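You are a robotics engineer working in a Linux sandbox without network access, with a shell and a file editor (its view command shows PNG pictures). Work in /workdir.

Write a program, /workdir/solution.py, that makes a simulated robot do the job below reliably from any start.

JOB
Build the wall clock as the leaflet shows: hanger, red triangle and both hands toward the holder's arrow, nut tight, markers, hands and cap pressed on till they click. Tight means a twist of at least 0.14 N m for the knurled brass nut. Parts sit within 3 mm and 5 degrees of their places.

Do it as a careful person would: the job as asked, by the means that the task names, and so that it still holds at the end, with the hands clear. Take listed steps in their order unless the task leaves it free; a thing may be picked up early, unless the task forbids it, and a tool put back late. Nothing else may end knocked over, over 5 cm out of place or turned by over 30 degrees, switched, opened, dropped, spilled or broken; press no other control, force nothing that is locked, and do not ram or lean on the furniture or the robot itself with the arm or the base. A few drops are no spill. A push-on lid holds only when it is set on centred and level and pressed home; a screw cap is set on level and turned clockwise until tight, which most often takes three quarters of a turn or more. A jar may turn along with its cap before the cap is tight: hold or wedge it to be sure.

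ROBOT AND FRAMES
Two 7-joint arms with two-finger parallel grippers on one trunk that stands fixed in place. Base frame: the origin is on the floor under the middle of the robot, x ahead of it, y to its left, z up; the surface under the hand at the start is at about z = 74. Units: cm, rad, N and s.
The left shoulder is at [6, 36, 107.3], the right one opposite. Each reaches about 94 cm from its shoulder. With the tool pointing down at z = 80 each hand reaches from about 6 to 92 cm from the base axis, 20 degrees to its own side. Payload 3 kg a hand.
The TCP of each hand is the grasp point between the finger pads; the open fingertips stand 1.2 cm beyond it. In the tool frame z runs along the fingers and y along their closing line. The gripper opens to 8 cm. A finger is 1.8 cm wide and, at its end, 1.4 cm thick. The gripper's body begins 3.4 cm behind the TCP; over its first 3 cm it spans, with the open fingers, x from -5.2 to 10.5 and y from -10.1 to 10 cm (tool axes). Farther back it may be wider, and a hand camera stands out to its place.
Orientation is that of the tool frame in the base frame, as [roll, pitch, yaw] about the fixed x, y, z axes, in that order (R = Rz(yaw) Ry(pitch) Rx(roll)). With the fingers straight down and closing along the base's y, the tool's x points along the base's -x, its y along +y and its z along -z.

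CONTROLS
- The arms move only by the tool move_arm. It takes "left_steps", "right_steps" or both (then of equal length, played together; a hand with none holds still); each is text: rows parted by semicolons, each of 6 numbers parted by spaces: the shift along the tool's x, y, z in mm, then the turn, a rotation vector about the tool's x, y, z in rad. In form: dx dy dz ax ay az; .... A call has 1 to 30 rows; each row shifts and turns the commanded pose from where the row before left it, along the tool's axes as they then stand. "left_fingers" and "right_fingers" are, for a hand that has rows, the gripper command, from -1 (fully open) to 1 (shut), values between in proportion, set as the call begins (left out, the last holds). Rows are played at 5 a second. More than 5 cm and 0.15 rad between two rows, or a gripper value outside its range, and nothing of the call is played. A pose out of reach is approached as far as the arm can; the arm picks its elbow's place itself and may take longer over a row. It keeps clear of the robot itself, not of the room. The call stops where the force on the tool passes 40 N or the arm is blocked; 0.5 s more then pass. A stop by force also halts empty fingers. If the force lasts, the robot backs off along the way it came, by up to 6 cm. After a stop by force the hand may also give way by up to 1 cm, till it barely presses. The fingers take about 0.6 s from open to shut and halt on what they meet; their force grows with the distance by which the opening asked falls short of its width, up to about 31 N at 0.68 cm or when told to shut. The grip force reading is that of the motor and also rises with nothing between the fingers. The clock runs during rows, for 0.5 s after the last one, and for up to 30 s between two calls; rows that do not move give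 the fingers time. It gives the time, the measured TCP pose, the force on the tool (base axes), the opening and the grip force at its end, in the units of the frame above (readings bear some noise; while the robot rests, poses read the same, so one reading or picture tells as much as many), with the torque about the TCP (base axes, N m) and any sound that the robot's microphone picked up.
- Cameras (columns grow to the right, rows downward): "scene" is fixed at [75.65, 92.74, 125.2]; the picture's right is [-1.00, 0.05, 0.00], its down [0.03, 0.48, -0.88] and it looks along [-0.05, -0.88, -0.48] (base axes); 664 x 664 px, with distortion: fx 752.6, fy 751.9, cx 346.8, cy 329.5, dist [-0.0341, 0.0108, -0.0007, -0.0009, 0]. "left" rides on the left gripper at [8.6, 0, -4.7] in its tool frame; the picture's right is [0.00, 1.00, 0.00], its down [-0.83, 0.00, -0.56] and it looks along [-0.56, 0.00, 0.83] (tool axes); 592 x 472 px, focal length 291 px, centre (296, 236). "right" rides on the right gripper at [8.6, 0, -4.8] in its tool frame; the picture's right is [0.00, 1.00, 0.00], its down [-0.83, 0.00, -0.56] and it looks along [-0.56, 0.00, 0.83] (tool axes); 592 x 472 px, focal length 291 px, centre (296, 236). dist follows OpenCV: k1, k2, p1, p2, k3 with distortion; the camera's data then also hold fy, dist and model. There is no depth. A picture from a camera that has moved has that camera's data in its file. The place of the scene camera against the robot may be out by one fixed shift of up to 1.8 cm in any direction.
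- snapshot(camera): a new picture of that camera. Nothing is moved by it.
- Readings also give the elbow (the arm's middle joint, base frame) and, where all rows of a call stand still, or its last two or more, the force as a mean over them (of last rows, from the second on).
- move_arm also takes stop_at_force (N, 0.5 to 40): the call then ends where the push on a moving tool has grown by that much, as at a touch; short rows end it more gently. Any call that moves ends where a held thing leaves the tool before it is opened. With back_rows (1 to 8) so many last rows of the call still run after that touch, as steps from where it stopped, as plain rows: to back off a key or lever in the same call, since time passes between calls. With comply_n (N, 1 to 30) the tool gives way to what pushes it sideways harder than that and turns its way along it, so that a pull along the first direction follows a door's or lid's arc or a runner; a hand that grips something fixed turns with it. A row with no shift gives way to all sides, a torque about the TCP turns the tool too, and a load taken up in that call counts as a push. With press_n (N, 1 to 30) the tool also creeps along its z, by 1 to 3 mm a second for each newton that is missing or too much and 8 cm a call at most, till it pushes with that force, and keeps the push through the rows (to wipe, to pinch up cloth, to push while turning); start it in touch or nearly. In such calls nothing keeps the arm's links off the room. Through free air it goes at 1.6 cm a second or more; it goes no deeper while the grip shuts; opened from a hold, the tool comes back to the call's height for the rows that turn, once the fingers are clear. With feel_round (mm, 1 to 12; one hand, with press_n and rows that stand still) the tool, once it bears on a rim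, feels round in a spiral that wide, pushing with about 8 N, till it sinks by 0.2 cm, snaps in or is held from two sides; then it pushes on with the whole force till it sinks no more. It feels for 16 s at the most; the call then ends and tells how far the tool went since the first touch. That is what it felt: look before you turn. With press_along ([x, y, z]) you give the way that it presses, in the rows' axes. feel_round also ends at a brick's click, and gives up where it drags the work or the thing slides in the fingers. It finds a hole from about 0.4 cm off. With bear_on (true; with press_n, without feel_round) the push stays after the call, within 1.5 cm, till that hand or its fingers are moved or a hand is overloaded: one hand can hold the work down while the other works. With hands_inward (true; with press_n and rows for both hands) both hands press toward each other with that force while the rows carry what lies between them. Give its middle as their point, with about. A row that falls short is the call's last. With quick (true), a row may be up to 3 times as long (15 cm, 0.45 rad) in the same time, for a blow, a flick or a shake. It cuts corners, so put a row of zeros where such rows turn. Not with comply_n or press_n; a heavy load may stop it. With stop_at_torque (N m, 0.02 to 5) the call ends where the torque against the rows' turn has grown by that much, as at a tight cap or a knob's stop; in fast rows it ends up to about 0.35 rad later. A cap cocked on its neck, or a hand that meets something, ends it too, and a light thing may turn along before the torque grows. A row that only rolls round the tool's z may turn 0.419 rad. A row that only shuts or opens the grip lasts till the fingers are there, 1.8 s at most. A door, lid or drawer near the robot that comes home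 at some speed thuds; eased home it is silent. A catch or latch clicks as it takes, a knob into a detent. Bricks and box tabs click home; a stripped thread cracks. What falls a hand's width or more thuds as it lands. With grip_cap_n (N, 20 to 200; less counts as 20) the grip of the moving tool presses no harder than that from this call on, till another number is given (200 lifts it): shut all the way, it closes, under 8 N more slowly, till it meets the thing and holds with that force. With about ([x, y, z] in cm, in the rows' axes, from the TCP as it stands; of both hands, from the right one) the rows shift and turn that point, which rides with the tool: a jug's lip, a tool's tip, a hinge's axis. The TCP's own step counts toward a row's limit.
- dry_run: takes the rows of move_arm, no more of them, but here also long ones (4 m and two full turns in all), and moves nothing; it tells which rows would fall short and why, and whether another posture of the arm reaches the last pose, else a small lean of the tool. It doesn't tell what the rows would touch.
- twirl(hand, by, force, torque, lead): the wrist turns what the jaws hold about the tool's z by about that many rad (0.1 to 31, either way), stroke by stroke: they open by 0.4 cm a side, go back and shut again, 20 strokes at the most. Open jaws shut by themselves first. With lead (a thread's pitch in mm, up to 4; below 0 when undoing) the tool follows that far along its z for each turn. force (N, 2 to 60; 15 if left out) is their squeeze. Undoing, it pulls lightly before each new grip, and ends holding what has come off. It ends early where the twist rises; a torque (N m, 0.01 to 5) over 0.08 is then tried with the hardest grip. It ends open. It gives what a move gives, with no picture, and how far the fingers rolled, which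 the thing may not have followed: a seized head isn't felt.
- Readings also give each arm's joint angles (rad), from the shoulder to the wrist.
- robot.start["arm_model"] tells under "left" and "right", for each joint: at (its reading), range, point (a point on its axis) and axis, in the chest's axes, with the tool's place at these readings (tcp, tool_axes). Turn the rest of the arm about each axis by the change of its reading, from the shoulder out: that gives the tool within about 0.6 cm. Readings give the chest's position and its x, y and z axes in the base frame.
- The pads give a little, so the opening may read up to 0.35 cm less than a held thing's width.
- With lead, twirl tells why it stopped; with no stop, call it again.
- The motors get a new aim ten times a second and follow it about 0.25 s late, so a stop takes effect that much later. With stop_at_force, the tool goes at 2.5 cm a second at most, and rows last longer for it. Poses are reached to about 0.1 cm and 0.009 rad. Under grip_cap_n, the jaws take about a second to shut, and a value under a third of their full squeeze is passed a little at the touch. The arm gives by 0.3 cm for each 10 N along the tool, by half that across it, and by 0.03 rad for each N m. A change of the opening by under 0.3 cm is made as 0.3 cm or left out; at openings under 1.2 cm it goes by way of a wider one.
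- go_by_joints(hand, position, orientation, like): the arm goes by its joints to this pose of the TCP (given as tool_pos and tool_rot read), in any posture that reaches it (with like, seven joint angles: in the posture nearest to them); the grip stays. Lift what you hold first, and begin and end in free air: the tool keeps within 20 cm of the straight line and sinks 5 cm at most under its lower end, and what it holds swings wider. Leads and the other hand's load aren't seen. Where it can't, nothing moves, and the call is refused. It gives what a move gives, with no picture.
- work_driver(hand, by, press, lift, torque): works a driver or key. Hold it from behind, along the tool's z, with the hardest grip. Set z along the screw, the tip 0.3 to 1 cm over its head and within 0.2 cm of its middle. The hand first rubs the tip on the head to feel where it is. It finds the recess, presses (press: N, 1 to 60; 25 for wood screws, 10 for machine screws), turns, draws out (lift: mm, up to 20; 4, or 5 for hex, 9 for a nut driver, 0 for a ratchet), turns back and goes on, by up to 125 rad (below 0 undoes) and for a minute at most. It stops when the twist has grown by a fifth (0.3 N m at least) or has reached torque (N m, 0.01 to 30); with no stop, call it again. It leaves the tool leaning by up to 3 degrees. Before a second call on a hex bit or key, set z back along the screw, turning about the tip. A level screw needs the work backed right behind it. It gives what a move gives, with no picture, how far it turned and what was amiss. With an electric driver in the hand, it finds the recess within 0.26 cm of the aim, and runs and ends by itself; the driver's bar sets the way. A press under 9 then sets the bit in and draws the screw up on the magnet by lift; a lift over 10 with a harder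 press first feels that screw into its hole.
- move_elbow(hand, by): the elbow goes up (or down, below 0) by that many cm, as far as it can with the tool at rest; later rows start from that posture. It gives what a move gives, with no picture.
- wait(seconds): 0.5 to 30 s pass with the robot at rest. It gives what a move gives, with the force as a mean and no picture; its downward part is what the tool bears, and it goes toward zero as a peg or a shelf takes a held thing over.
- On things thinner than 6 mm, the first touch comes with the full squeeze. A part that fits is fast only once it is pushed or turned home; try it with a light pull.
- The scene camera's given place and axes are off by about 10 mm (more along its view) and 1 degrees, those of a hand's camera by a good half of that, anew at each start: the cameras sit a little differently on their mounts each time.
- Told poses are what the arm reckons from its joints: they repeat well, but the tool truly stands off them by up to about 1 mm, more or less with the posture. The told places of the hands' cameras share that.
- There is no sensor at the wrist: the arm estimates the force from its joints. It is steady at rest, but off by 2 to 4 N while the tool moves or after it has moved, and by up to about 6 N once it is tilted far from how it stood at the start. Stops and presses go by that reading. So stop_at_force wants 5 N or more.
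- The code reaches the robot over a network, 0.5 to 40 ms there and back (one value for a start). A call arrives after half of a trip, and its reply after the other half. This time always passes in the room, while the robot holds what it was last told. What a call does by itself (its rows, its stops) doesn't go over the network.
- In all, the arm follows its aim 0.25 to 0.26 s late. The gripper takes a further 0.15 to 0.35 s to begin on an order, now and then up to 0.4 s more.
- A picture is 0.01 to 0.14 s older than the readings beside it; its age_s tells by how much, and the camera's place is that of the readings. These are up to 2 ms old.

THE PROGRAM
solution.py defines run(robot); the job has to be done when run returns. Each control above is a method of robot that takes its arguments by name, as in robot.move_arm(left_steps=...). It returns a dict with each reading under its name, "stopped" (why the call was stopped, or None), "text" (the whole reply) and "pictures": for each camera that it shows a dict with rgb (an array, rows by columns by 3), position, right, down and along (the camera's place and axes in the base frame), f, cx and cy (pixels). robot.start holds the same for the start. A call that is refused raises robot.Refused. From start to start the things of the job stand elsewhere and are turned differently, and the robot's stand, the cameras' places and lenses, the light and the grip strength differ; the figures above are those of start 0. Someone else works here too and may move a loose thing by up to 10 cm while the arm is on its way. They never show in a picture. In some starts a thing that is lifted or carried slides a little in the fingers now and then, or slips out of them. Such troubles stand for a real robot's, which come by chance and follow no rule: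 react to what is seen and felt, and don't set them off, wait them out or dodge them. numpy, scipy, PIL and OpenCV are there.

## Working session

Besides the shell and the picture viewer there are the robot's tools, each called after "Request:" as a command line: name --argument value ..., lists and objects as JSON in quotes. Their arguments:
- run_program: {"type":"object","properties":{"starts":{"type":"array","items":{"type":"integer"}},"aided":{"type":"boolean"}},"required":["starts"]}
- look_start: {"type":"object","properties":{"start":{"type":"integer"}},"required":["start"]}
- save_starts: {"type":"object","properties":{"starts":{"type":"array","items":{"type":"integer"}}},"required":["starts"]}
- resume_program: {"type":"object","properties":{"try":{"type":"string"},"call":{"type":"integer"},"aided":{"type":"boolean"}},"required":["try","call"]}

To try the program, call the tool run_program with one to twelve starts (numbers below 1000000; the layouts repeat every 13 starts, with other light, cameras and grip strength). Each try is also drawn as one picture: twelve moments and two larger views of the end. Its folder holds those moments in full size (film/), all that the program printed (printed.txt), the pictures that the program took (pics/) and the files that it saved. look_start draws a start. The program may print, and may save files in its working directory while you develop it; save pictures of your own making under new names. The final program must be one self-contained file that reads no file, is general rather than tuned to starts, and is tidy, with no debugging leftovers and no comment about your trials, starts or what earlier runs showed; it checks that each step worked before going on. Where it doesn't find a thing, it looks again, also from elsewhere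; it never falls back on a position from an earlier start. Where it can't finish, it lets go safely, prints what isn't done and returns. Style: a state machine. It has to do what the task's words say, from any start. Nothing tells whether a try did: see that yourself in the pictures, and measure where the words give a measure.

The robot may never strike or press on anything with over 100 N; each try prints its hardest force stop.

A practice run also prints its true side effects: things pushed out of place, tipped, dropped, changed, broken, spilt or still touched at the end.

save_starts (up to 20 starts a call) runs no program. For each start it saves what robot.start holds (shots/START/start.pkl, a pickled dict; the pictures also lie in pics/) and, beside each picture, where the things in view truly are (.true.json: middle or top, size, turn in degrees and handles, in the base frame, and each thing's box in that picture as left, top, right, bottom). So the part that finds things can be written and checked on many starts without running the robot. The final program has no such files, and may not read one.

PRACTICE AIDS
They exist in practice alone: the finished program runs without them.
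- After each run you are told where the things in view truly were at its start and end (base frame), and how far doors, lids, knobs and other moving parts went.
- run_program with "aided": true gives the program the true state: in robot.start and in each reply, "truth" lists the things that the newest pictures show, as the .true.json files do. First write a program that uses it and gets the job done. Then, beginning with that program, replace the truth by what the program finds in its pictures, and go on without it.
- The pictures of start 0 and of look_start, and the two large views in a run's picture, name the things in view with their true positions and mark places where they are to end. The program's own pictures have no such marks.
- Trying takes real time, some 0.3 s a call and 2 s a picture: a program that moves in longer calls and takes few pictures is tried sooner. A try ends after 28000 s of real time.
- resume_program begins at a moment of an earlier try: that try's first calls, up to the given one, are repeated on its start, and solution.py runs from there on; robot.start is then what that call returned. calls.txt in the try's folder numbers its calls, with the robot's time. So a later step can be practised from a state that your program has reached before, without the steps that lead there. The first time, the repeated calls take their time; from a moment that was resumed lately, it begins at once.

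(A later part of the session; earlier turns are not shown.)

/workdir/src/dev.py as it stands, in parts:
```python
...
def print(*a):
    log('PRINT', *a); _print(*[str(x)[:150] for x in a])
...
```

View /workdir/tmp/a.png

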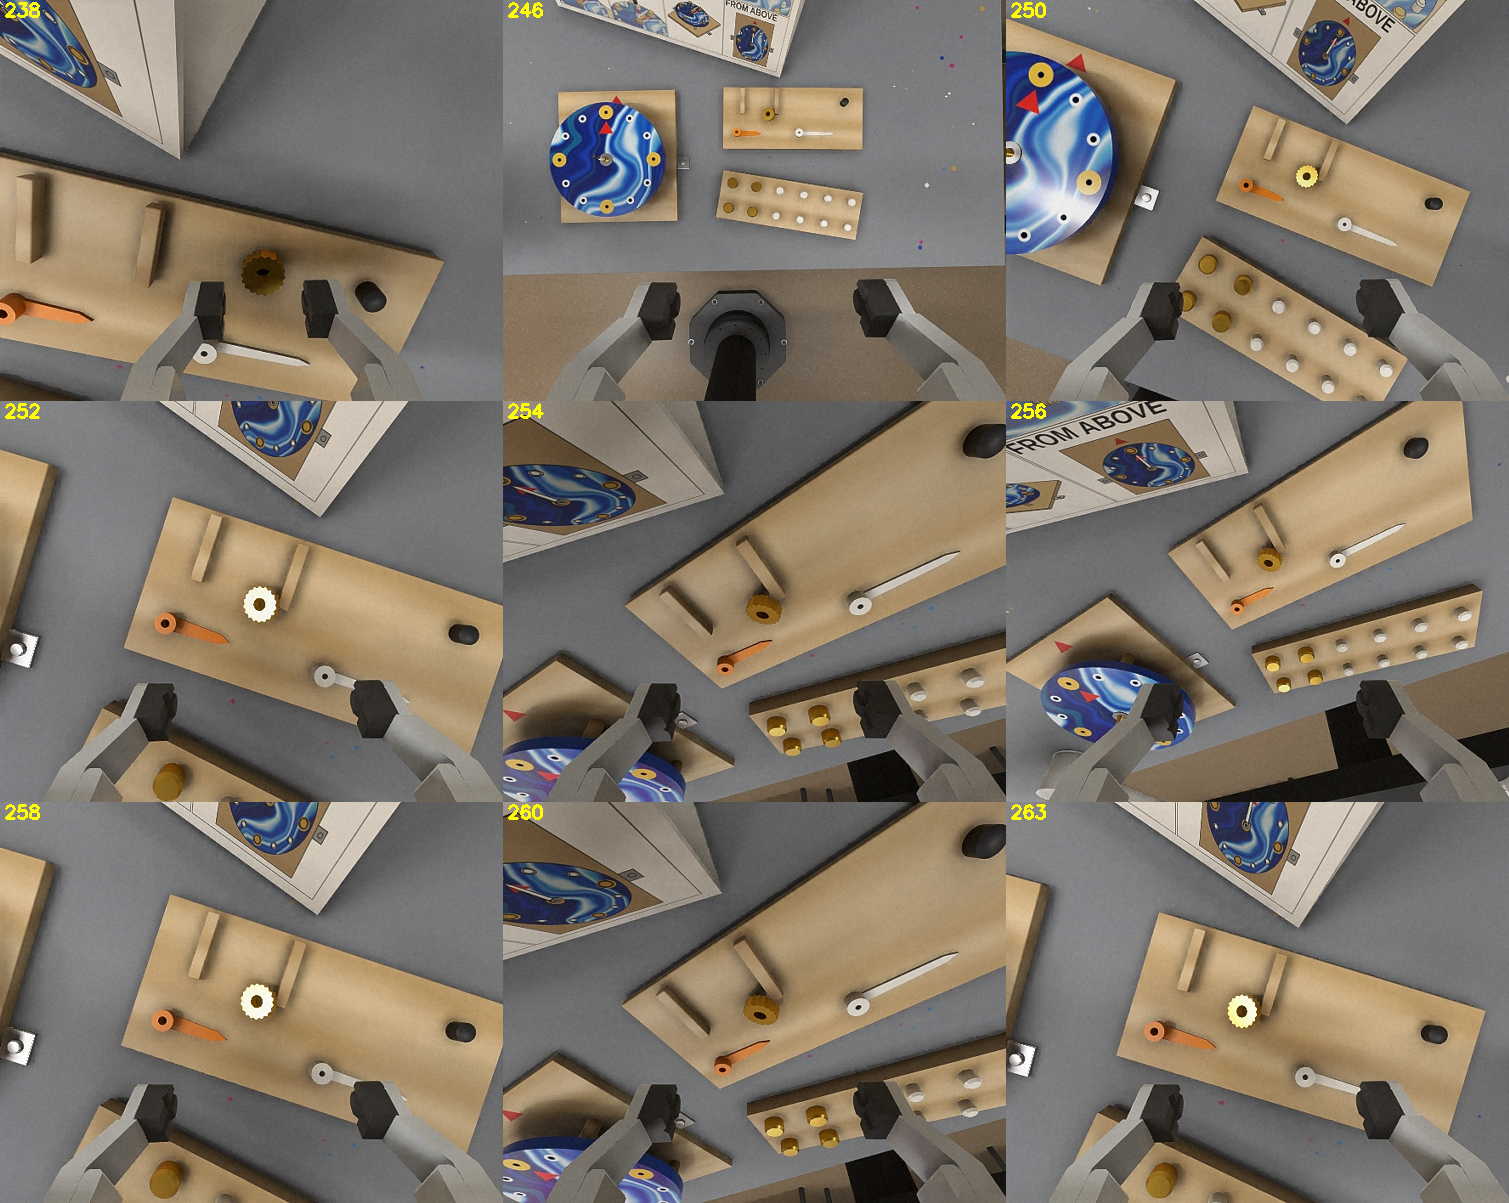

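```bash
cd /workdir && cat tmp/h.py tmp/ed.py; python - <<'EOF'
import cv2,numpy as np
for n,(x,y) in ((252,(306,240)),(250,(354,207))):
    im=cv2.imread(f'runs/091_start4004/pics/{n}_right.png')[...,::-1]
    print(n, im[y-12,x-3:x+3].tolist(), im[y-8,x], 'table', np.median(im[100:140,20:60].reshape(-1,3),0), np.median(im[20:60,100:160].reshape(-1,3),0))
EOF
ls runs/091_start4004/pics | grep png | head -27 | tr '\n' ' '
```

```text
import glob,pickle,sys,time,types
import numpy as np, cv2
np.set_printoptions(precision=3,suppress=True,linewidth=170)
NF=globals().get('NF',9)
SRC=''.join(open(f).read() for f in sorted(glob.glob('/workdir/src/p*.py'))[:NF])
exec(compile(SRC,'clock','exec'))
def old(f,white=None,mount=np.zeros(6)):
    d=pickle.load(open(f,'rb')); h=d['cam']; L=d['last']
    if white is None: white=table_colour(d['pic']['rgb'])
    v=View(d['pic'],None,L[h+'_opening'],white,mount); v.truth={t['name']:t for t in d.get('truth',[])}; v.white=white; v.d=d
    return v
def draw(v,items,crop=None,S=2,mask=False,gain=1.):
    im=np.clip(v.rgb*130*gain,0,255)
    if mask: im=im*(0.6+.4*v.free[...,None])+[0,60,0]*(1-v.free[...,None])
    im=cv2.resize(im.astype(np.uint8),None,fx=S,fy=S,interpolation=cv2.INTER_CUBIC)
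    for sh,p in items:
        _,px,_=visible_outline(v,sh,p)
        for q in px: cv2.circle(im,tuple(np.round(((q+.5)*S-.5)*4).astype(int)),4,(0,255,0),-1,cv2.LINE_AA,2)
    if crop is not None:
        c=(v.project(crop[0][:3])*S).astype(int); r=int(crop[1]*S); im=cv2.copyMakeBorder(im,2000,2000,2000,2000,0)[2000+c[1]-r:2000+c[1]+r,2000+c[0]-r:2000+c[0]+r]
    return im
def save(ims,cols,f='/workdir/tmp/a.png'):
    H=max(i.shape[0] for i in ims);W=max(i.shape[1] for i in ims); rows=(len(ims)+cols-1)//cols
    M=np.zeros((rows*H,cols*W,3),np.uint8)
    for k,i in enumerate(ims): M[k//cols*H:k//cols*H+i.shape[0],k%cols*W:k%cols*W+i.shape[1]]=i
    cv2.imwrite(f,M[...,::-1])
def rdir(run):
    a=str(run).split('.'); return sorted(glob.glob('/workdir/runs/%03d_%s'%(int(a[0]),'start'+a[1] if a[1:] else '*')))[0]
def ld(run,n):
    d=pickle.load(open(rdir(run)+'/v%03d.pkl'%n,'rb'))
    v=View.__new__(View); v.__dict__.update(d); v.rgb=cv2.imdecode(d['rgb'],1)[...,::-1].astype(np.float32)/v.white; v.offset=(v.told_eye-v.hand[:3])@hand_axes(*v.hand[3:]); v.free=v._beside_fingers(); return v
def fits(run):
    out=[]
    for ns,who,sd,p in pickle.load(open(rdir(run)+'/fits.pkl','rb')):
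        s=Shape(); s.__dict__.update(sd); out.append((ns,who,s,p))
    return out
def deg(p): return np.r_[p[:3],np.degrees(p[3:])]
def pfit(views,make,par,pose,spread,pspread,reach=(3,2,1.5,1.5),frozen=False):
    """fit shape parameters as well"""
    par=np.array(par,float); pose=np.array(pose,float); sp=np.r_[spread,pspread]; lo=sp>0; x0=np.r_[pose,par]; x=x0.copy()
    for r in reach:
        S=[]; sh=make(*x[6:])
        for v in views:
            axes=thing_axes(x[:6]); eye=(v.eye-x[:3])@axes
            pts,tan=sh.outline(eye); px,n=v.across(on(x[:6],pts),tan@axes.T); ok=v.sees(px)
            e,f=v.edges(px,n,r,sh.tint); S.append((v,eye,ok&f,e,n,len(pts)))
        def res(c):
            x[lo]=x0[lo]+c*sp[lo]; sh=make(*x[6:]); o=[]
            for v,eye,ok,e,n,L in S:
                pts,_=sh.outline(eye)
                o.append(((v.project(on(x[:6],pts))-e)*n).sum(1)[ok] if len(pts)==L else np.zeros(ok.sum()))
            return np.r_[softened(np.concatenate(o),0.7),c]
        R=least_squares(res,(x-x0)[lo]/sp[lo]); m=res(R.x)
    return x[:6],x[6:],np.sqrt((m**2).mean()),len(m)
def state(run,call=None,view=None):
    """the pickled job at a call (or the last one before a view was taken)"""
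    import io,re
    if view is not None:
        for l in open(rdir(run)+'/log.txt'):
            m=re.match(r'STATE.* call (\d+)',l)
            if m: call=int(m[1])
            if 'LOOK v%03d'%view in l: break
    class U(pickle.Unpickler):
        def persistent_load(s,i):
            if i[0]=='part': return [p for p in globals().values() if isinstance(p,(Part,Tray)) and p.name==i[1]][0]
            return State[i[1]] if i[0]=='state' else globals()[i[1]]
    return U(open(rdir(run)+'/state%04d.pkl'%call,'rb')).load()[2]

def pic(run,n,like,opening=8.0):
    """a view from a picture of any run, with the calibration of a dev view of the same start"""
    import json
    f=glob.glob(rdir(run)+'/pics/%03d_*.png'%n)[0]; d=json.load(open(f[:-3]+'json'))
    d={k:np.array(v) if isinstance(v,list) else v for k,v in d.items()}; d['rgb']=cv2.imread(f)[...,::-1]
    u,_,vt=np.linalg.svd(np.array([d['right'],d['down'],d['along']]).T)
    A=u@vt@(hand_axes(*like.hand[3:]).T@like.told_axes).T
    hand=np.r_[d['position']-74*UP-A@like.offset,attitude(A)]
    mount=np.r_[(like.eye-like.told_eye)@like.told_axes,Rotation.from_matrix(like.told_axes.T@like.axes).as_rotvec()]
    v=View(d,-74*UP,hand,opening,like.white,mount); v.n=n; return v
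def sub(f,a,b,n=1):
    import glob
    f=glob.glob('/workdir/src/'+f+'*.py')[0]
    s=open(f).read(); assert a in s,(f,a); open(f,'w').write(s.replace(a,b) if n==0 else s.replace(a,b,n))
def between(f,a,b,new):
    import glob
    f=glob.glob('/workdir/src/'+f+'*.py')[0]
    s=open(f).read(); i=s.index(a); j=s.index(b,i+1) if b else len(s); open(f,'w').write(s[:i]+new+s[j:])
252 [[247, 248, 233], [247, 247, 231], [246, 246, 231], [244, 244, 230], [239, 240, 227], [245, 247, 232]] [89 70 16] table [202. 173. 131.] [126. 127. 128.]
250 [[224, 193, 107], [179, 145, 58], [223, 189, 96], [237, 202, 105], [235, 199, 105], [196, 160, 74]] [231 199  84] table [ 77.  63. 130.] [121. 122. 124.]
000_left.png 000_right.png 000_scene.png 006_left.png 010_left.png 012_left.png 015_left.png 017_left.png 020_left.png 022_left.png 025_left.png 027_left.png 030_left.png 032_left.png 038_right.png 042_right.png 044_right.png 047_right.png 049_right.png 052_right.png 054_right.png 057_right.png 059_right.png 062_right.png 065_right.png 070_left.png 073_left.png 
```

```bash
cd /workdir && wc -l src/* && cat src/p4*
```

```text
   134 src/dev.py
    93 src/p1_geometry.py
    94 src/p2_shapes.py
   161 src/p3_kit.py
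   297 src/p4_vision.py
   190 src/p5_find.py
   430 src/p6_arms.py
   389 src/p7_plan.py
   697 src/p8_job.py
  2485 total
# ------------------------------------------------------------------------------------- vision

CAMERA = np.array([8.6, 0.0, -4.72])                      # nominal mount, in the tool frame
CAMERA_AXES = rotation(0, -0.5974, 0) @ rotation(0, 0, np.pi / 2)
PAD_EDGES = [((0.709, 0.75, 1.094), (0.709, 0.25, 1.094)),            # y counts from the pad's face
             ((0.915, 0.94, -0.35), (0.915, 0.94, 0.65)),
             ((-0.65, 0.801, -0.613), (0.6, 0.801, -0.613)),
             ((-0.863, 0.25, -0.559), (-0.863, 0.65, -0.559))]

# Hue (degrees), saturation and brightness, once the table has been made neutral and 1 bright.
COLOURS = {
    "wood": ((18, 52), (0.24, 1.0), (0.45, 9)),
    "red": ((-22, 14), (0.3, 1.0), (0.3, 9)),
    "orange": ((12, 31), (0.62, 1.0), (0.3, 9)),
    "brass": ((31, 56), (0.56, 1.0), (0.25, 9)),
    "steel": ((-999, 999), (0.0, 0.3), (0.4, 1.5)),
    "white": ((-999, 999), (0.0, 0.2), (0.75, 9)),
    "dark": ((-999, 999), (0.0, 0.45), (0.0, 0.72)),      # black, also with a sheen on it
    "black": ((-999, 999), (0.0, 0.45), (0.0, 0.5)),
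    "blue": ((175, 270), (0.25, 1.0), (0.1, 9)),
}


def likeness(rgb, colour):
    """How much each pixel is of a colour, from 0 to 1."""
    hue, saturation, value = np.moveaxis(cv2.cvtColor(rgb, cv2.COLOR_RGB2HSV), -1, 0)
    channels = ((hue + 60) % 360 - 60, saturation, value)
    share = 1.0
    for x, (low, high), soft in zip(channels, COLOURS[colour], (5, 0.08, 0.15)):
        share = share * np.clip(1 + np.minimum(x - low, high - x) / soft, 0, 1)
    return share.astype(np.float32)


def table_colour(rgb):
    """The colour of the table, which fills most of an overview."""
    pixels = rgb[:280:3, ::3].reshape(-1, 3).astype(np.float32) + 1
    colour = np.median(pixels, 0)
    for _ in range(3):
        stray = np.ptp(pixels / colour, axis=1) + 0.3 * np.abs((pixels / colour).mean(1) - 1)
        colour = np.median(pixels[stray < np.median(stray)], 0)
    return colour.astype(np.float32)


class View:
    """A hand camera's picture, with the camera's place corrected by its mount error."""

    def __init__(self, picture, shift, hand, opening, white, mount):
        self.rgb, self.white = np.asarray(picture["rgb"], np.float32) / white, white
        self.hand, self.opening = hand, opening
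        self.focal = picture["f"]
        self.centre = np.array([picture["cx"], picture["cy"]]) - 0.5
        self.told_eye = picture["position"] + shift
        u, _, vt = np.linalg.svd(np.array([picture["right"], picture["down"], picture["along"]]).T)
        self.told_axes = u @ vt
        self.offset = (self.told_eye - hand[:3]) @ hand_axes(*hand[3:])
        self.set_mount(mount)
        self.free = self._beside_fingers()

    def set_mount(self, mount):
        self.eye = self.told_eye + self.told_axes @ mount[:3]
        self.axes = self.told_axes @ rotation(*mount[3:6])

    def _beside_fingers(self):
        free = np.zeros(self.rgb.shape[:2], np.uint8)
        free[3:(432 if self.opening > 3.5 else -3), 3:-3] = 1
        pad = [(x, y, z) for x in (-1.0, 1.0) for y in (0.03, 1.5) for z in (-0.7, 1.25)]
        link = [(x, y, z) for x in (-1.2, 1.3) for y, z in ((0.2, -0.5), (1.5, -0.3), (1.5, -3.4), (4.0, -3.4))]
        return self._blanked(free, [self.from_tool((np.array(body) + [0, self.opening / 2, 0]) * [1, side, 1])
                                    for side in (1, -1) for body in (pad, link)])

    def _blanked(self, free, bodies):
        for corners in bodies:
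            cv2.fillConvexPoly(free, cv2.convexHull(np.round(self.project(corners)).astype(np.int32)), 0)
        return free

    def without(self, bodies):
        """The same view, blind to some convex bodies that are given by their corners."""
        view = copy(self)
        view.free = self._blanked(self.free.copy(), bodies)
        return view

    def from_tool(self, points):
        """Base frame places of tool frame points, as the told camera place has them."""
        return (np.asarray(points) - self.offset) @ CAMERA_AXES @ self.told_axes.T + self.told_eye

    def project(self, points):
        seen = (points - self.eye) @ self.axes
        return seen[..., :2] / np.maximum(seen[..., 2:], 0.1) * self.focal + self.centre

    def cast(self, pixel, z):
        """Where the ray of a pixel meets a level plane."""
        ray = self.axes @ np.r_[(pixel - self.centre) / self.focal, 1.0]
        return self.eye + ray * (z - self.eye[2]) / ray[2]

    def middle(self, z):
        """The middle of what a view straight down shows beyond the fingers, at a height."""
        return self.cast(self.centre - [0, 50], z)

    def scale(self, place):
        """Pixels per cm at a place."""
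        return self.focal / max((place[:3] - self.eye) @ self.axes[:, 2], 1.0)

    def sample(self, pixels, image=None):
        pixels = np.asarray(pixels, np.float32)
        return cv2.remap(self.rgb if image is None else image, pixels, None, cv2.INTER_LINEAR)

    def sees(self, pixels):
        return self.sample(pixels[None], self.free)[0] > 0 if len(pixels) else np.zeros(0, bool)

    def share(self, points, colour):
        """How much the points that are in view are of a colour."""
        pixels = self.project(np.asarray(points))
        pixels = pixels[self.sees(pixels)]
        return float(likeness(self.sample(pixels[None]), colour).mean()) if len(pixels) else 0.0

    def across(self, points, tangents):
        """Pixels of edge points, and the picture's directions across the edges."""
        pixels = self.project(points)
        along = self.project(points + 0.01 * tangents) - pixels
        normals = np.c_[-along[:, 1], along[:, 0]]
        return pixels, normals / np.maximum(np.linalg.norm(normals, axis=1, keepdims=True), 1e-9)

    def edges(self, pixels, normals, reach, tint=None):
        """The strongest edge within reach of each pixel, and whether there is one."""
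        steps = np.arange(-reach - 2, reach + 2.01, 0.5)
        along = np.c_[normals[:, 1], -normals[:, 0]][:, None]
        line = pixels[:, None] + steps[None, :, None] * normals[:, None]
        profile = sum(self.sample(line + k * along) for k in (-0.8, 0, 0.8)) / 3
        slope = 2 * gaussian_filter1d(profile, 1.5, axis=1, order=1)
        strength = np.linalg.norm(slope, axis=2) if tint is None else -slope @ np.array(tint)
        best = np.argmax(strength[:, 4:-4], 1) + 4
        before, peak, after = (strength[np.arange(len(best)), best + k] for k in (-1, 0, 1))
        bend = np.minimum(before - 2 * peak + after, -1e-9)
        found = (peak >= before) & (peak >= after) & (peak > 0.025)
        offset = steps[best] + 0.25 * np.clip((before - after) / bend, -1, 1)
        return pixels + offset[:, None] * normals, found


def visible_outline(view, shape, pose):
    """A shape's edge points that the view shows: in its frame, as pixels, and their normals."""
    axes = thing_axes(pose)
    points, tangents = shape.outline((view.eye - pose[:3]) @ axes)
    pixels, normals = view.across(points @ axes.T + pose[:3], tangents @ axes.T)
    seen = view.sees(pixels)
    return points[seen], pixels[seen], normals[seen]


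def level_grid(middle, span, cell):
    grid = np.arange(-span, span + 1) * cell
    return np.dstack([*np.meshgrid(middle[0] + grid, middle[1] + grid), np.full((len(grid),) * 2, middle[2])])


def match(view, colour, patch, near, radius, yaws=(0.0,), cell=0.25, rim=0.75):
    """Where a level patch of a colour, set off from what is round it, fits best.

    Returns the pose and a score from 0 (no contrast) to 1.
    """
    half = int((np.linalg.norm(patch, axis=1).max() + rim) / cell) + 1
    plane = level_grid(near, int(radius / cell) + half, cell)
    pixels = view.project(plane)
    plan = likeness(view.sample(pixels), colour) * view.sample(pixels, view.free)
    brush = cv2.getStructuringElement(cv2.MORPH_ELLIPSE, (2 * round(rim / cell) + 1,) * 2)
    best = (level(near), -1.0)
    for yaw in yaws:
        inside = np.zeros((2 * half + 1,) * 2, np.float32)
        corners = np.array(patch)[:, :2] @ rotation(0, 0, yaw)[:2, :2].T / cell + half
        cv2.fillPoly(inside, [np.round(16 * corners).astype(np.int32)], 1.0, shift=4)
        around = cv2.dilate(inside, brush) - inside
        scores = cv2.matchTemplate(plan, inside / inside.sum() - around / around.sum(), cv2.TM_CCORR)
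        _, score, _, (column, row) = cv2.minMaxLoc(scores)
        if score > best[1]:
            best = (level(plane[row + half, column + half], yaw), score)
    return best


def slopes(rgb, blur):
    """How steeply the colour changes along each of eight directions."""
    dy, dx = np.gradient(cv2.GaussianBlur(rgb, (0, 0), blur), axis=(0, 1))
    return np.array([np.linalg.norm(dx * np.cos(a) + dy * np.sin(a), axis=2) for a in np.arange(8) * np.pi / 8])


def paler(rgb, width):
    """How much each pixel belongs to a narrow thing that is paler than its ground, from 0 to 1."""
    pale = cv2.GaussianBlur(rgb.min(2), (0, 0), 0.8) + 0.02
    ground = cv2.morphologyEx(pale, cv2.MORPH_OPEN, np.ones((width, width), np.uint8))
    return np.clip((pale / ground - 1.1) / 0.15, 0, 1)


class Plan:
    """A view laid on a level plane, for trying a part's outline at all shifts at once."""

    def __init__(self, view, part, middle, reach, cell, extent):
        self.eye, self.part, self.middle, self.cell, self.extent = view.eye, part, middle, cell, extent
        self.margin = int((1.5 * extent + 1.5) / cell)
        pixels = view.project(level_grid(middle, reach + self.margin, cell))
        rgb, free = view.sample(pixels), view.sample(pixels, view.free).astype(np.float32)
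        sharp = slopes(rgb, 0.8)
        edges = np.clip(1.6 * (sharp - np.maximum(np.roll(sharp, 4, 0), slopes(rgb, 2.5))) / (sharp + 0.012), 0, 1)
        colour = likeness(rgb, part.colour) * (paler(rgb, int(2.5 / cell)) if part.colour == "white" else 1)
        maps = np.array([*(edges * free), colour * free, free], np.float32)
        self.maps = sliding_window_view(maps, (2 * reach + 1,) * 2, axis=(1, 2))

    def laid(self, points):
        share = (self.middle[2] - self.eye[2]) / (points[:, 2:] - self.eye[2])
        return (self.eye + share * (points - self.eye) - self.middle)[:, :2] / self.cell + self.margin

    def means(self, layers, spots, groups):
        """For each group of spots, and each shift, the mean of a map under them."""
        columns, rows = np.clip(np.round(spots).astype(int), 0, 2 * self.margin).T
        total, seen = (np.tensordot(groups.astype(np.float32), self.maps[k, rows, columns], 1) for k in (layers, -1))
        return total / np.maximum(seen, 0.7 * groups.sum(1, dtype=np.float32)[:, None, None])

    def scores(self, pose):
        """The colour and the edges of all directions have to fit; one straight edge is no sign."""
        points, tangents = self.part.shape.outline((self.eye - pose[:3]) @ thing_axes(pose))
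        near, skin = points[:, 0] <= self.extent, self.part.skin[self.part.skin[:, 0] <= self.extent]
        spots = self.laid(on(pose, points[near]))
        along = self.laid(on(pose, (points + 0.01 * tangents)[near])) - spots
        across = np.round(np.arctan2(along[:, 0], -along[:, 1]) * 8 / np.pi).astype(int) % 8
        halves = (across - np.arange(0, 8, 2)[:, None]) % 8 < 4
        edges = self.means(across, spots, halves[halves.sum(1) > 5]).min(0, initial=len(points) > 10)
        colour = self.means(-2, self.laid(on(pose, skin)), np.ones((1, len(skin))))[0]
        return edges * np.minimum(1, 1.4 * colour)


def rank(views, part, poses, radius, extent=None):
    """Shifts each of some poses near each other, by up to a radius, to where its edges and colour fit best.

    What stands out farther than extent is left out.  Returns (pose, score from 0 to 1), the best first.
    """
    middle = np.mean([on(pose, part.skin).mean(0) for pose in poses], 0)
    cell = 1 / min(views[0].scale(middle), 16)
    reach = int(radius / cell) + 1
    plans = [Plan(view, part, middle, reach, cell, extent or part.extent + 0.05) for view in views]
    found = []
    for pose in poses:
        _, score, _, corner = cv2.minMaxLoc(np.mean([plan.scores(pose) for plan in plans], 0))
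        found.append((moved(pose, np.r_[(np.array(corner) - reach) * cell, 0]), score))
    return sorted(found, key=lambda candidate: -candidate[1])


def scan(views, part, poses, radius):
    return rank(views, part, poses, radius)[0]


def snap(view, shape, pose, radius):
    """Shifts a pose, by up to a radius, to where its outline lies on the most edges."""
    _, pixels, normals = visible_outline(view, shape, pose)
    if len(pixels) < 8:
        return pose
    smooth = cv2.GaussianBlur(view.rgb, (0, 0), 0.8)
    reach = max(2, int(radius * view.scale(pose)))
    shifts = np.mgrid[-reach:reach + 1, -reach:reach + 1].reshape(2, -1).T
    shifts = shifts[np.linalg.norm(shifts, axis=1) <= reach]
    spots = pixels[None] + shifts[:, None]
    slope = view.sample(spots + 0.7 * normals, smooth) - view.sample(spots - 0.7 * normals, smooth)
    score = np.sqrt(np.linalg.norm(slope, axis=2)).mean(1)
    return moved(pose, view.cast(view.project(pose[:3]) + shifts[np.argmax(score)], pose[2]) - pose[:3])


def softened(misses, width):
    """Misses shrunk beyond a width, so that stray edges weigh little in a least squares fit."""
    return np.sign(misses) * width * np.sqrt(np.log1p((misses / width) ** 2))


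def fit(views, shape, pose, spread, reach=(4, 2.5, 1.5, 1.5)):
    """Lays a shape's outline on the edges in some views.

    spread tells how far each number of the pose may be off (0 holds it).  Returns the pose
    and the share of the outline that was found.
    """
    start, spread = np.array(pose, float), np.array(spread, float)
    loose = spread > 0
    numbers, support = start.copy(), 0.0
    for pixels_off in reach:
        sightings, expected = [], 0
        for view in views:
            points, pixels, normals = visible_outline(view, shape, numbers)
            if len(points):
                grain = max(1.0, view.scale(start) / 20)      # from close by, half a millimetre counts as a pixel
                edge, found = view.edges(pixels, normals, pixels_off * grain, shape.tint)
                sightings.append((view, points[found], edge[found], normals[found] / grain))
                expected += len(points)
        if sum(len(sighting[1]) for sighting in sightings) < 10:
            return start, 0.0

        def misses(change):
            numbers[loose] = start[loose] + change * spread[loose]
            off = np.concatenate([((view.project(on(numbers, points)) - edge) * normals).sum(1)
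                                  for view, points, edge, normals in sightings])
            return np.r_[softened(off, max(0.7, pixels_off / 2.5)), change]

        result = least_squares(misses, (numbers - start)[loose] / spread[loose], xtol=1e-4, ftol=1e-4)
        support = np.count_nonzero(np.abs(misses(result.x)[:-loose.sum()]) < 0.73) / expected
    return numbers, support
```

```bash
cd /workdir && cat src/p5*
```

```text
# ----------------------------------------------------------------------------- finding things

HALF_TURN = np.radians(np.arange(-90, 90, 3))
ROUGH = (8, 5, 3, 2)                                      # edge reaches from a coarse match on


def find_board(view, face, near, radius, heights=(0.0,)):
    """A wooden board with its top at the height of near; its yaw is known up to half a turn."""
    pose, score = max((match(view, "wood", face, near[:3] + height * UP, radius, HALF_TURN)
                       for height in heights), key=lambda found: found[1])
    pose, support = fit([view], Shape(WARM).polygon(face, 0, count=20), pose,
                        (1, 1, 0.05 + np.ptp(heights), 0, 0, 0.1), (5, 3, 2))
    return pose if score > 0.7 and support > 0.6 else None


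def find_holder(view, near, radius):
    """The holder, with its x along the arrow, in the view of a camera not yet calibrated."""
    pose = find_board(view, HOLDER_FACE, near, radius, heights=(-2, -1, 0, 1, 2))
    if pose is None:
        return None
    for candidate in (pose, pose + [0, 0, 0, 0, 0, np.pi]):
        if view.share(on(candidate, ARROW), "red") > 0.3:
            return level(candidate, wrap(candidate[5]))
    return None


def find_dial(view, near, radius):
    """The dial without markers, its face at about the height of near."""
    pose, score = match(view, "blue", circle(DIAL_RADIUS), near, radius, rim=1.0)
    if score < 0.3:
        return None
    pose = snap(view, Shape().ring(DIAL_RADIUS, 0, count=90), pose, 2.0)
    rings = np.vstack([HOLES[k] + circle(0.75) for k in GOLD_HOLES])
    triangle = np.array([(4.7, 0.5, 0), (4.7, -0.5, 0), (4.7, 0, 0), (5.2, 0, 0), (5.7, 0, 0)])
    poses = [level(pose, yaw) for yaw in np.radians(np.arange(-180, 180, 1.5))]
    pose = max(poses, key=lambda p: view.share(on(p, rings), "wood") + view.share(on(p, triangle), "red"))
    pose, support = fit([view], dial_shape(bare=True), pose, (1, 1, 1, 0.01, 0.01, 0.1), (2.5, 2, 1.5, 1.5))
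    return pose if support > 0.5 and view.share(on(pose, triangle), "red") > 0.2 else None


def find_movement(view, near, radius):
    """Roughly where the movement stands on its foot, at the height of near."""
    pose, score = match(view, "black", MOVEMENT_FACE, near[:3] + 1.6 * UP, radius, HALF_TURN[15:45], 0.15, 0.9)
    pose = snap(view, CASE, moved(pose, up=-1.6), 1.2)
    pose, support = fit([view], CASE, pose, (1, 1, 0.3, 0, 0, 0.3), ROUGH)
    return pose if score > 0.5 and support > 0.5 else None


def face_hanger(views, pose):
    """Turns the movement's pose by quarter turns till its x points at the hanger."""
    poses = [pose + [0, 0, 0, 0, 0, k * np.pi / 2] for k in range(4)]
    evidence = []
    for candidate in poses:
        seen = []
        for view in views:
            _, pixels, normals = visible_outline(view, HANGER, candidate)
            steps = np.arange(-3, 3.1, 0.5)[None, :, None] * normals[:, None]
            if len(pixels):
                profile = view.sample(pixels[:, None] + steps, cv2.GaussianBlur(view.rgb, (0, 0), 1.0))
                seen.extend(np.linalg.norm(profile[:, 3:] - profile[:, :-3], axis=2).max(1))
        evidence.append(np.percentile(seen, 40) if seen else 0.0)
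    runner_up, best = np.argsort(evidence)[-2:]
    return poses[best] if evidence[best] > 1.6 * evidence[runner_up] else None


def find_stock(view, tray, near, radius):
    """A tray's pose, and by kind the poses of the parts that wait in their places on it."""
    pose = find_board(view, rectangle(*tray.size), near, radius)
    if pose is None:
        return None
    ways = []
    for way in (pose, pose + [0, 0, 0, 0, 0, np.pi]):
        found = {part: [scan([view], part, [level(place, way[5])], 0.4) for place in on(way, part.slots)]
                 for part in SMALL_PARTS if part.tray is tray}
        ways.append((way, {part: [p for p, score in own if score > 0.25] for part, own in found.items()}))
    return max(ways, key=lambda way: sum(map(len, way[1].values())))


def resting_poses(part, place, fine=False):
    """The ways in which a part can lie on level ground, with its middle over a place."""
    spins = np.arange(0, TURN, 0.07 if fine else 0.2)
    poses = [level(place)] if part.pin else []            # with its pin in a hole
    for tilt in part.rests:
        if np.sin(tilt) < 0.1:
            turns = [(spin, 0) for spin in spins] if part.blade else [(0, 0)]
        elif part.body:
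            turns = [(way, spin) for way in np.arange(0, TURN, np.pi / 4) for spin in np.arange(24) * TURN / 24]
        else:
            turns = [(way, spin * np.pi / 2) for way in np.arange(0, TURN, np.pi / (24 if fine else 12))
                     for spin in ((1, -1) if part.blade else (0,))]
        for way, spin in turns:
            axes = rotation(0, 0, way) @ rotation(0, tilt, 0) @ rotation(0, 0, spin)
            middle = axes[:, 2] * min(part.height, MOVEMENT_TOP) / 2
            poses.append(thing_pose(place[:3] - [middle[0], middle[1], (part.hull @ axes[2]).min()], axes))
    return poses


def turned_over(part, pose):
    return thing_pose(on(pose, part.height * UP), thing_axes(pose) @ rotation(FLIPPED, 0, 0))


def swivelled(part, pose, hinge, drop):
    """The poses to which a part may swing, once it has slid down a way, between pads that close along a hinge."""
    pinch = on(pose, (part.height - part.bite / 2) * UP)
    angles = 0.06 * np.arange(-8, 9) if part.body else 0.12 * np.arange(-3, 4)
    return [thing_pose(pinch + tip @ (on(pose, -drop * UP) - pinch), tip @ thing_axes(pose) @ rotation(0, 0, turn))
            for tip in (rotation(*angle * hinge) for angle in angles) for turn in np.linspace(-0.6, 0.6, 31)]


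def measure(views, part, pose):
    """Measures a part that may have slid.  It tilts only if the edges ask for it.

    One view tells the height of the movement alone, by its size.
    """
    rise, turn = 0.3 * (len(views) > 1), 0.15 * bool(part.blade)
    best, support = fit(views, part.shape, pose, (0.08, 0.08, rise / 3, 0, 0, turn / 3), (3, 2, 1.5))
    margin = 0.1 if gap(best, pose) < 0.15 else 0.0
    starts = [pose, snap(views[0], part.shape, pose, 0.7)]
    for drop in (0, 0.6, 1.2) if part.body else (0,) if part.blade else ():
        starts.append(scan(views, part, swivelled(part, pose, hand_axes(*views[0].hand[3:])[:, 1], drop), 0.5)[0])
    for start in starts:
        other, share = fit(views, part.shape, start, (0.3, 0.3, 0.3 if part.body else rise, 0.15, 0.15, turn), ROUGH)
        if share > support + margin:
            best, support, margin = other, share, 0.0
    return best, support


def points_so(views, part, pose):
    """The share of a clock hand's blade that is seen where a pose has it; its hub alone fits any turn."""
    return fit(views, part.pointer, pose, (0.02, 0.02, 0, 0, 0, 0.005), (1.5,))[1] if part.pointer else 1.0


def find_on_seat(views, part, seat, least=0.45, anyhow=False):
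    """A part's pose on its seat; with anyhow also where it has stuck on its way there, or turned far."""
    heights = np.arange(0, part.entry + 0.1, 0.15) if anyhow else part.resting + np.array([0, 0.15, 0.3])
    turns = [0] if not part.blade else np.arange(-31, 32) * 0.1 if anyhow else np.arange(-12, 13) * 0.04
    pose, score = scan(views, part, [seat + [0, 0, height, 0, 0, turn] for height in heights for turn in turns], 0.1)
    pose, support = fit(views, part.shape, pose, (0.05, 0.05, 0.15, 0.05, 0.05, 0.1 * bool(part.blade)))
    return pose if score > 0.2 and support > least and points_so(views, part, pose) > 0.5 else None


def finger_edges(opening):
    """Points and tangents, in the tool frame, on the edges of the dark finger pads."""
    share = np.linspace(0, 1, 6)[:, None]
    points, tangents = [], []
    for side in (1, -1):
        for start, end in np.array(PAD_EDGES) + [0, opening / 2, 0]:
            points.append((start + share * (end - start)) * [1, side, 1])
            tangents.append(np.tile((end - start) * [side, 1, side], (len(share), 1)))
    return np.vstack(points), np.vstack(tangents)


def calibrate(views, holder, mount):
    """Finds a camera's mount error, and the holder's pose, from the holder's and the pads' edges.

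    Returns both, and the share of those edges that they explain.
    """
    numbers, offset = np.r_[mount, holder], np.mean([view.offset for view in views], 0)
    for view in views:
        view.offset = offset
    for holder_reach, pad_reach in ((3, 0), (1.6, 0), (0.8, 0), (0.3, 0), (0.2, 10), (0.2, 5), (0.15, 3), (0.15, 2)):
        sightings, expected = [], 0
        for view in views:
            view.set_mount(numbers)
            points, pixels, normals = visible_outline(view, HOLDER, numbers[6:])
            reach = max(2.0, holder_reach * view.scale(numbers[6:]))
            if len(points):
                edge, found = view.edges(pixels, normals, reach, WARM)
                sightings.append((view, True, points[found], edge[found], normals[found], reach))
                expected += len(points)
            if pad_reach:
                points, tangents = finger_edges(view.opening)
                points, ahead = view.from_tool(points), view.from_tool(points + tangents)
                pixels, normals = view.across(points, ahead - points)
                edge, found = view.edges(pixels, normals, pad_reach, DARK)
                sightings.append((view, False, points[found], edge[found], normals[found], pad_reach))
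                expected += len(points)

        def misses(trial):
            parts = []
            for view, of_holder, points, edge, normals, reach in sightings:
                view.set_mount(trial)
                off = ((view.project(on(trial[6:], points) if of_holder else points) - edge) * normals).sum(1)
                parts.append(softened(off * (0.5 if of_holder else 1.0), max(0.3, reach / 7)))
            return np.concatenate(parts)

        numbers = least_squares(misses, numbers, x_scale=[1, 1, 1, 0.03, 0.03, 0.03] * 2, ftol=1e-5).x
    return numbers[:6], numbers[6:], np.count_nonzero(np.abs(misses(numbers)) < 0.45) / expected
```

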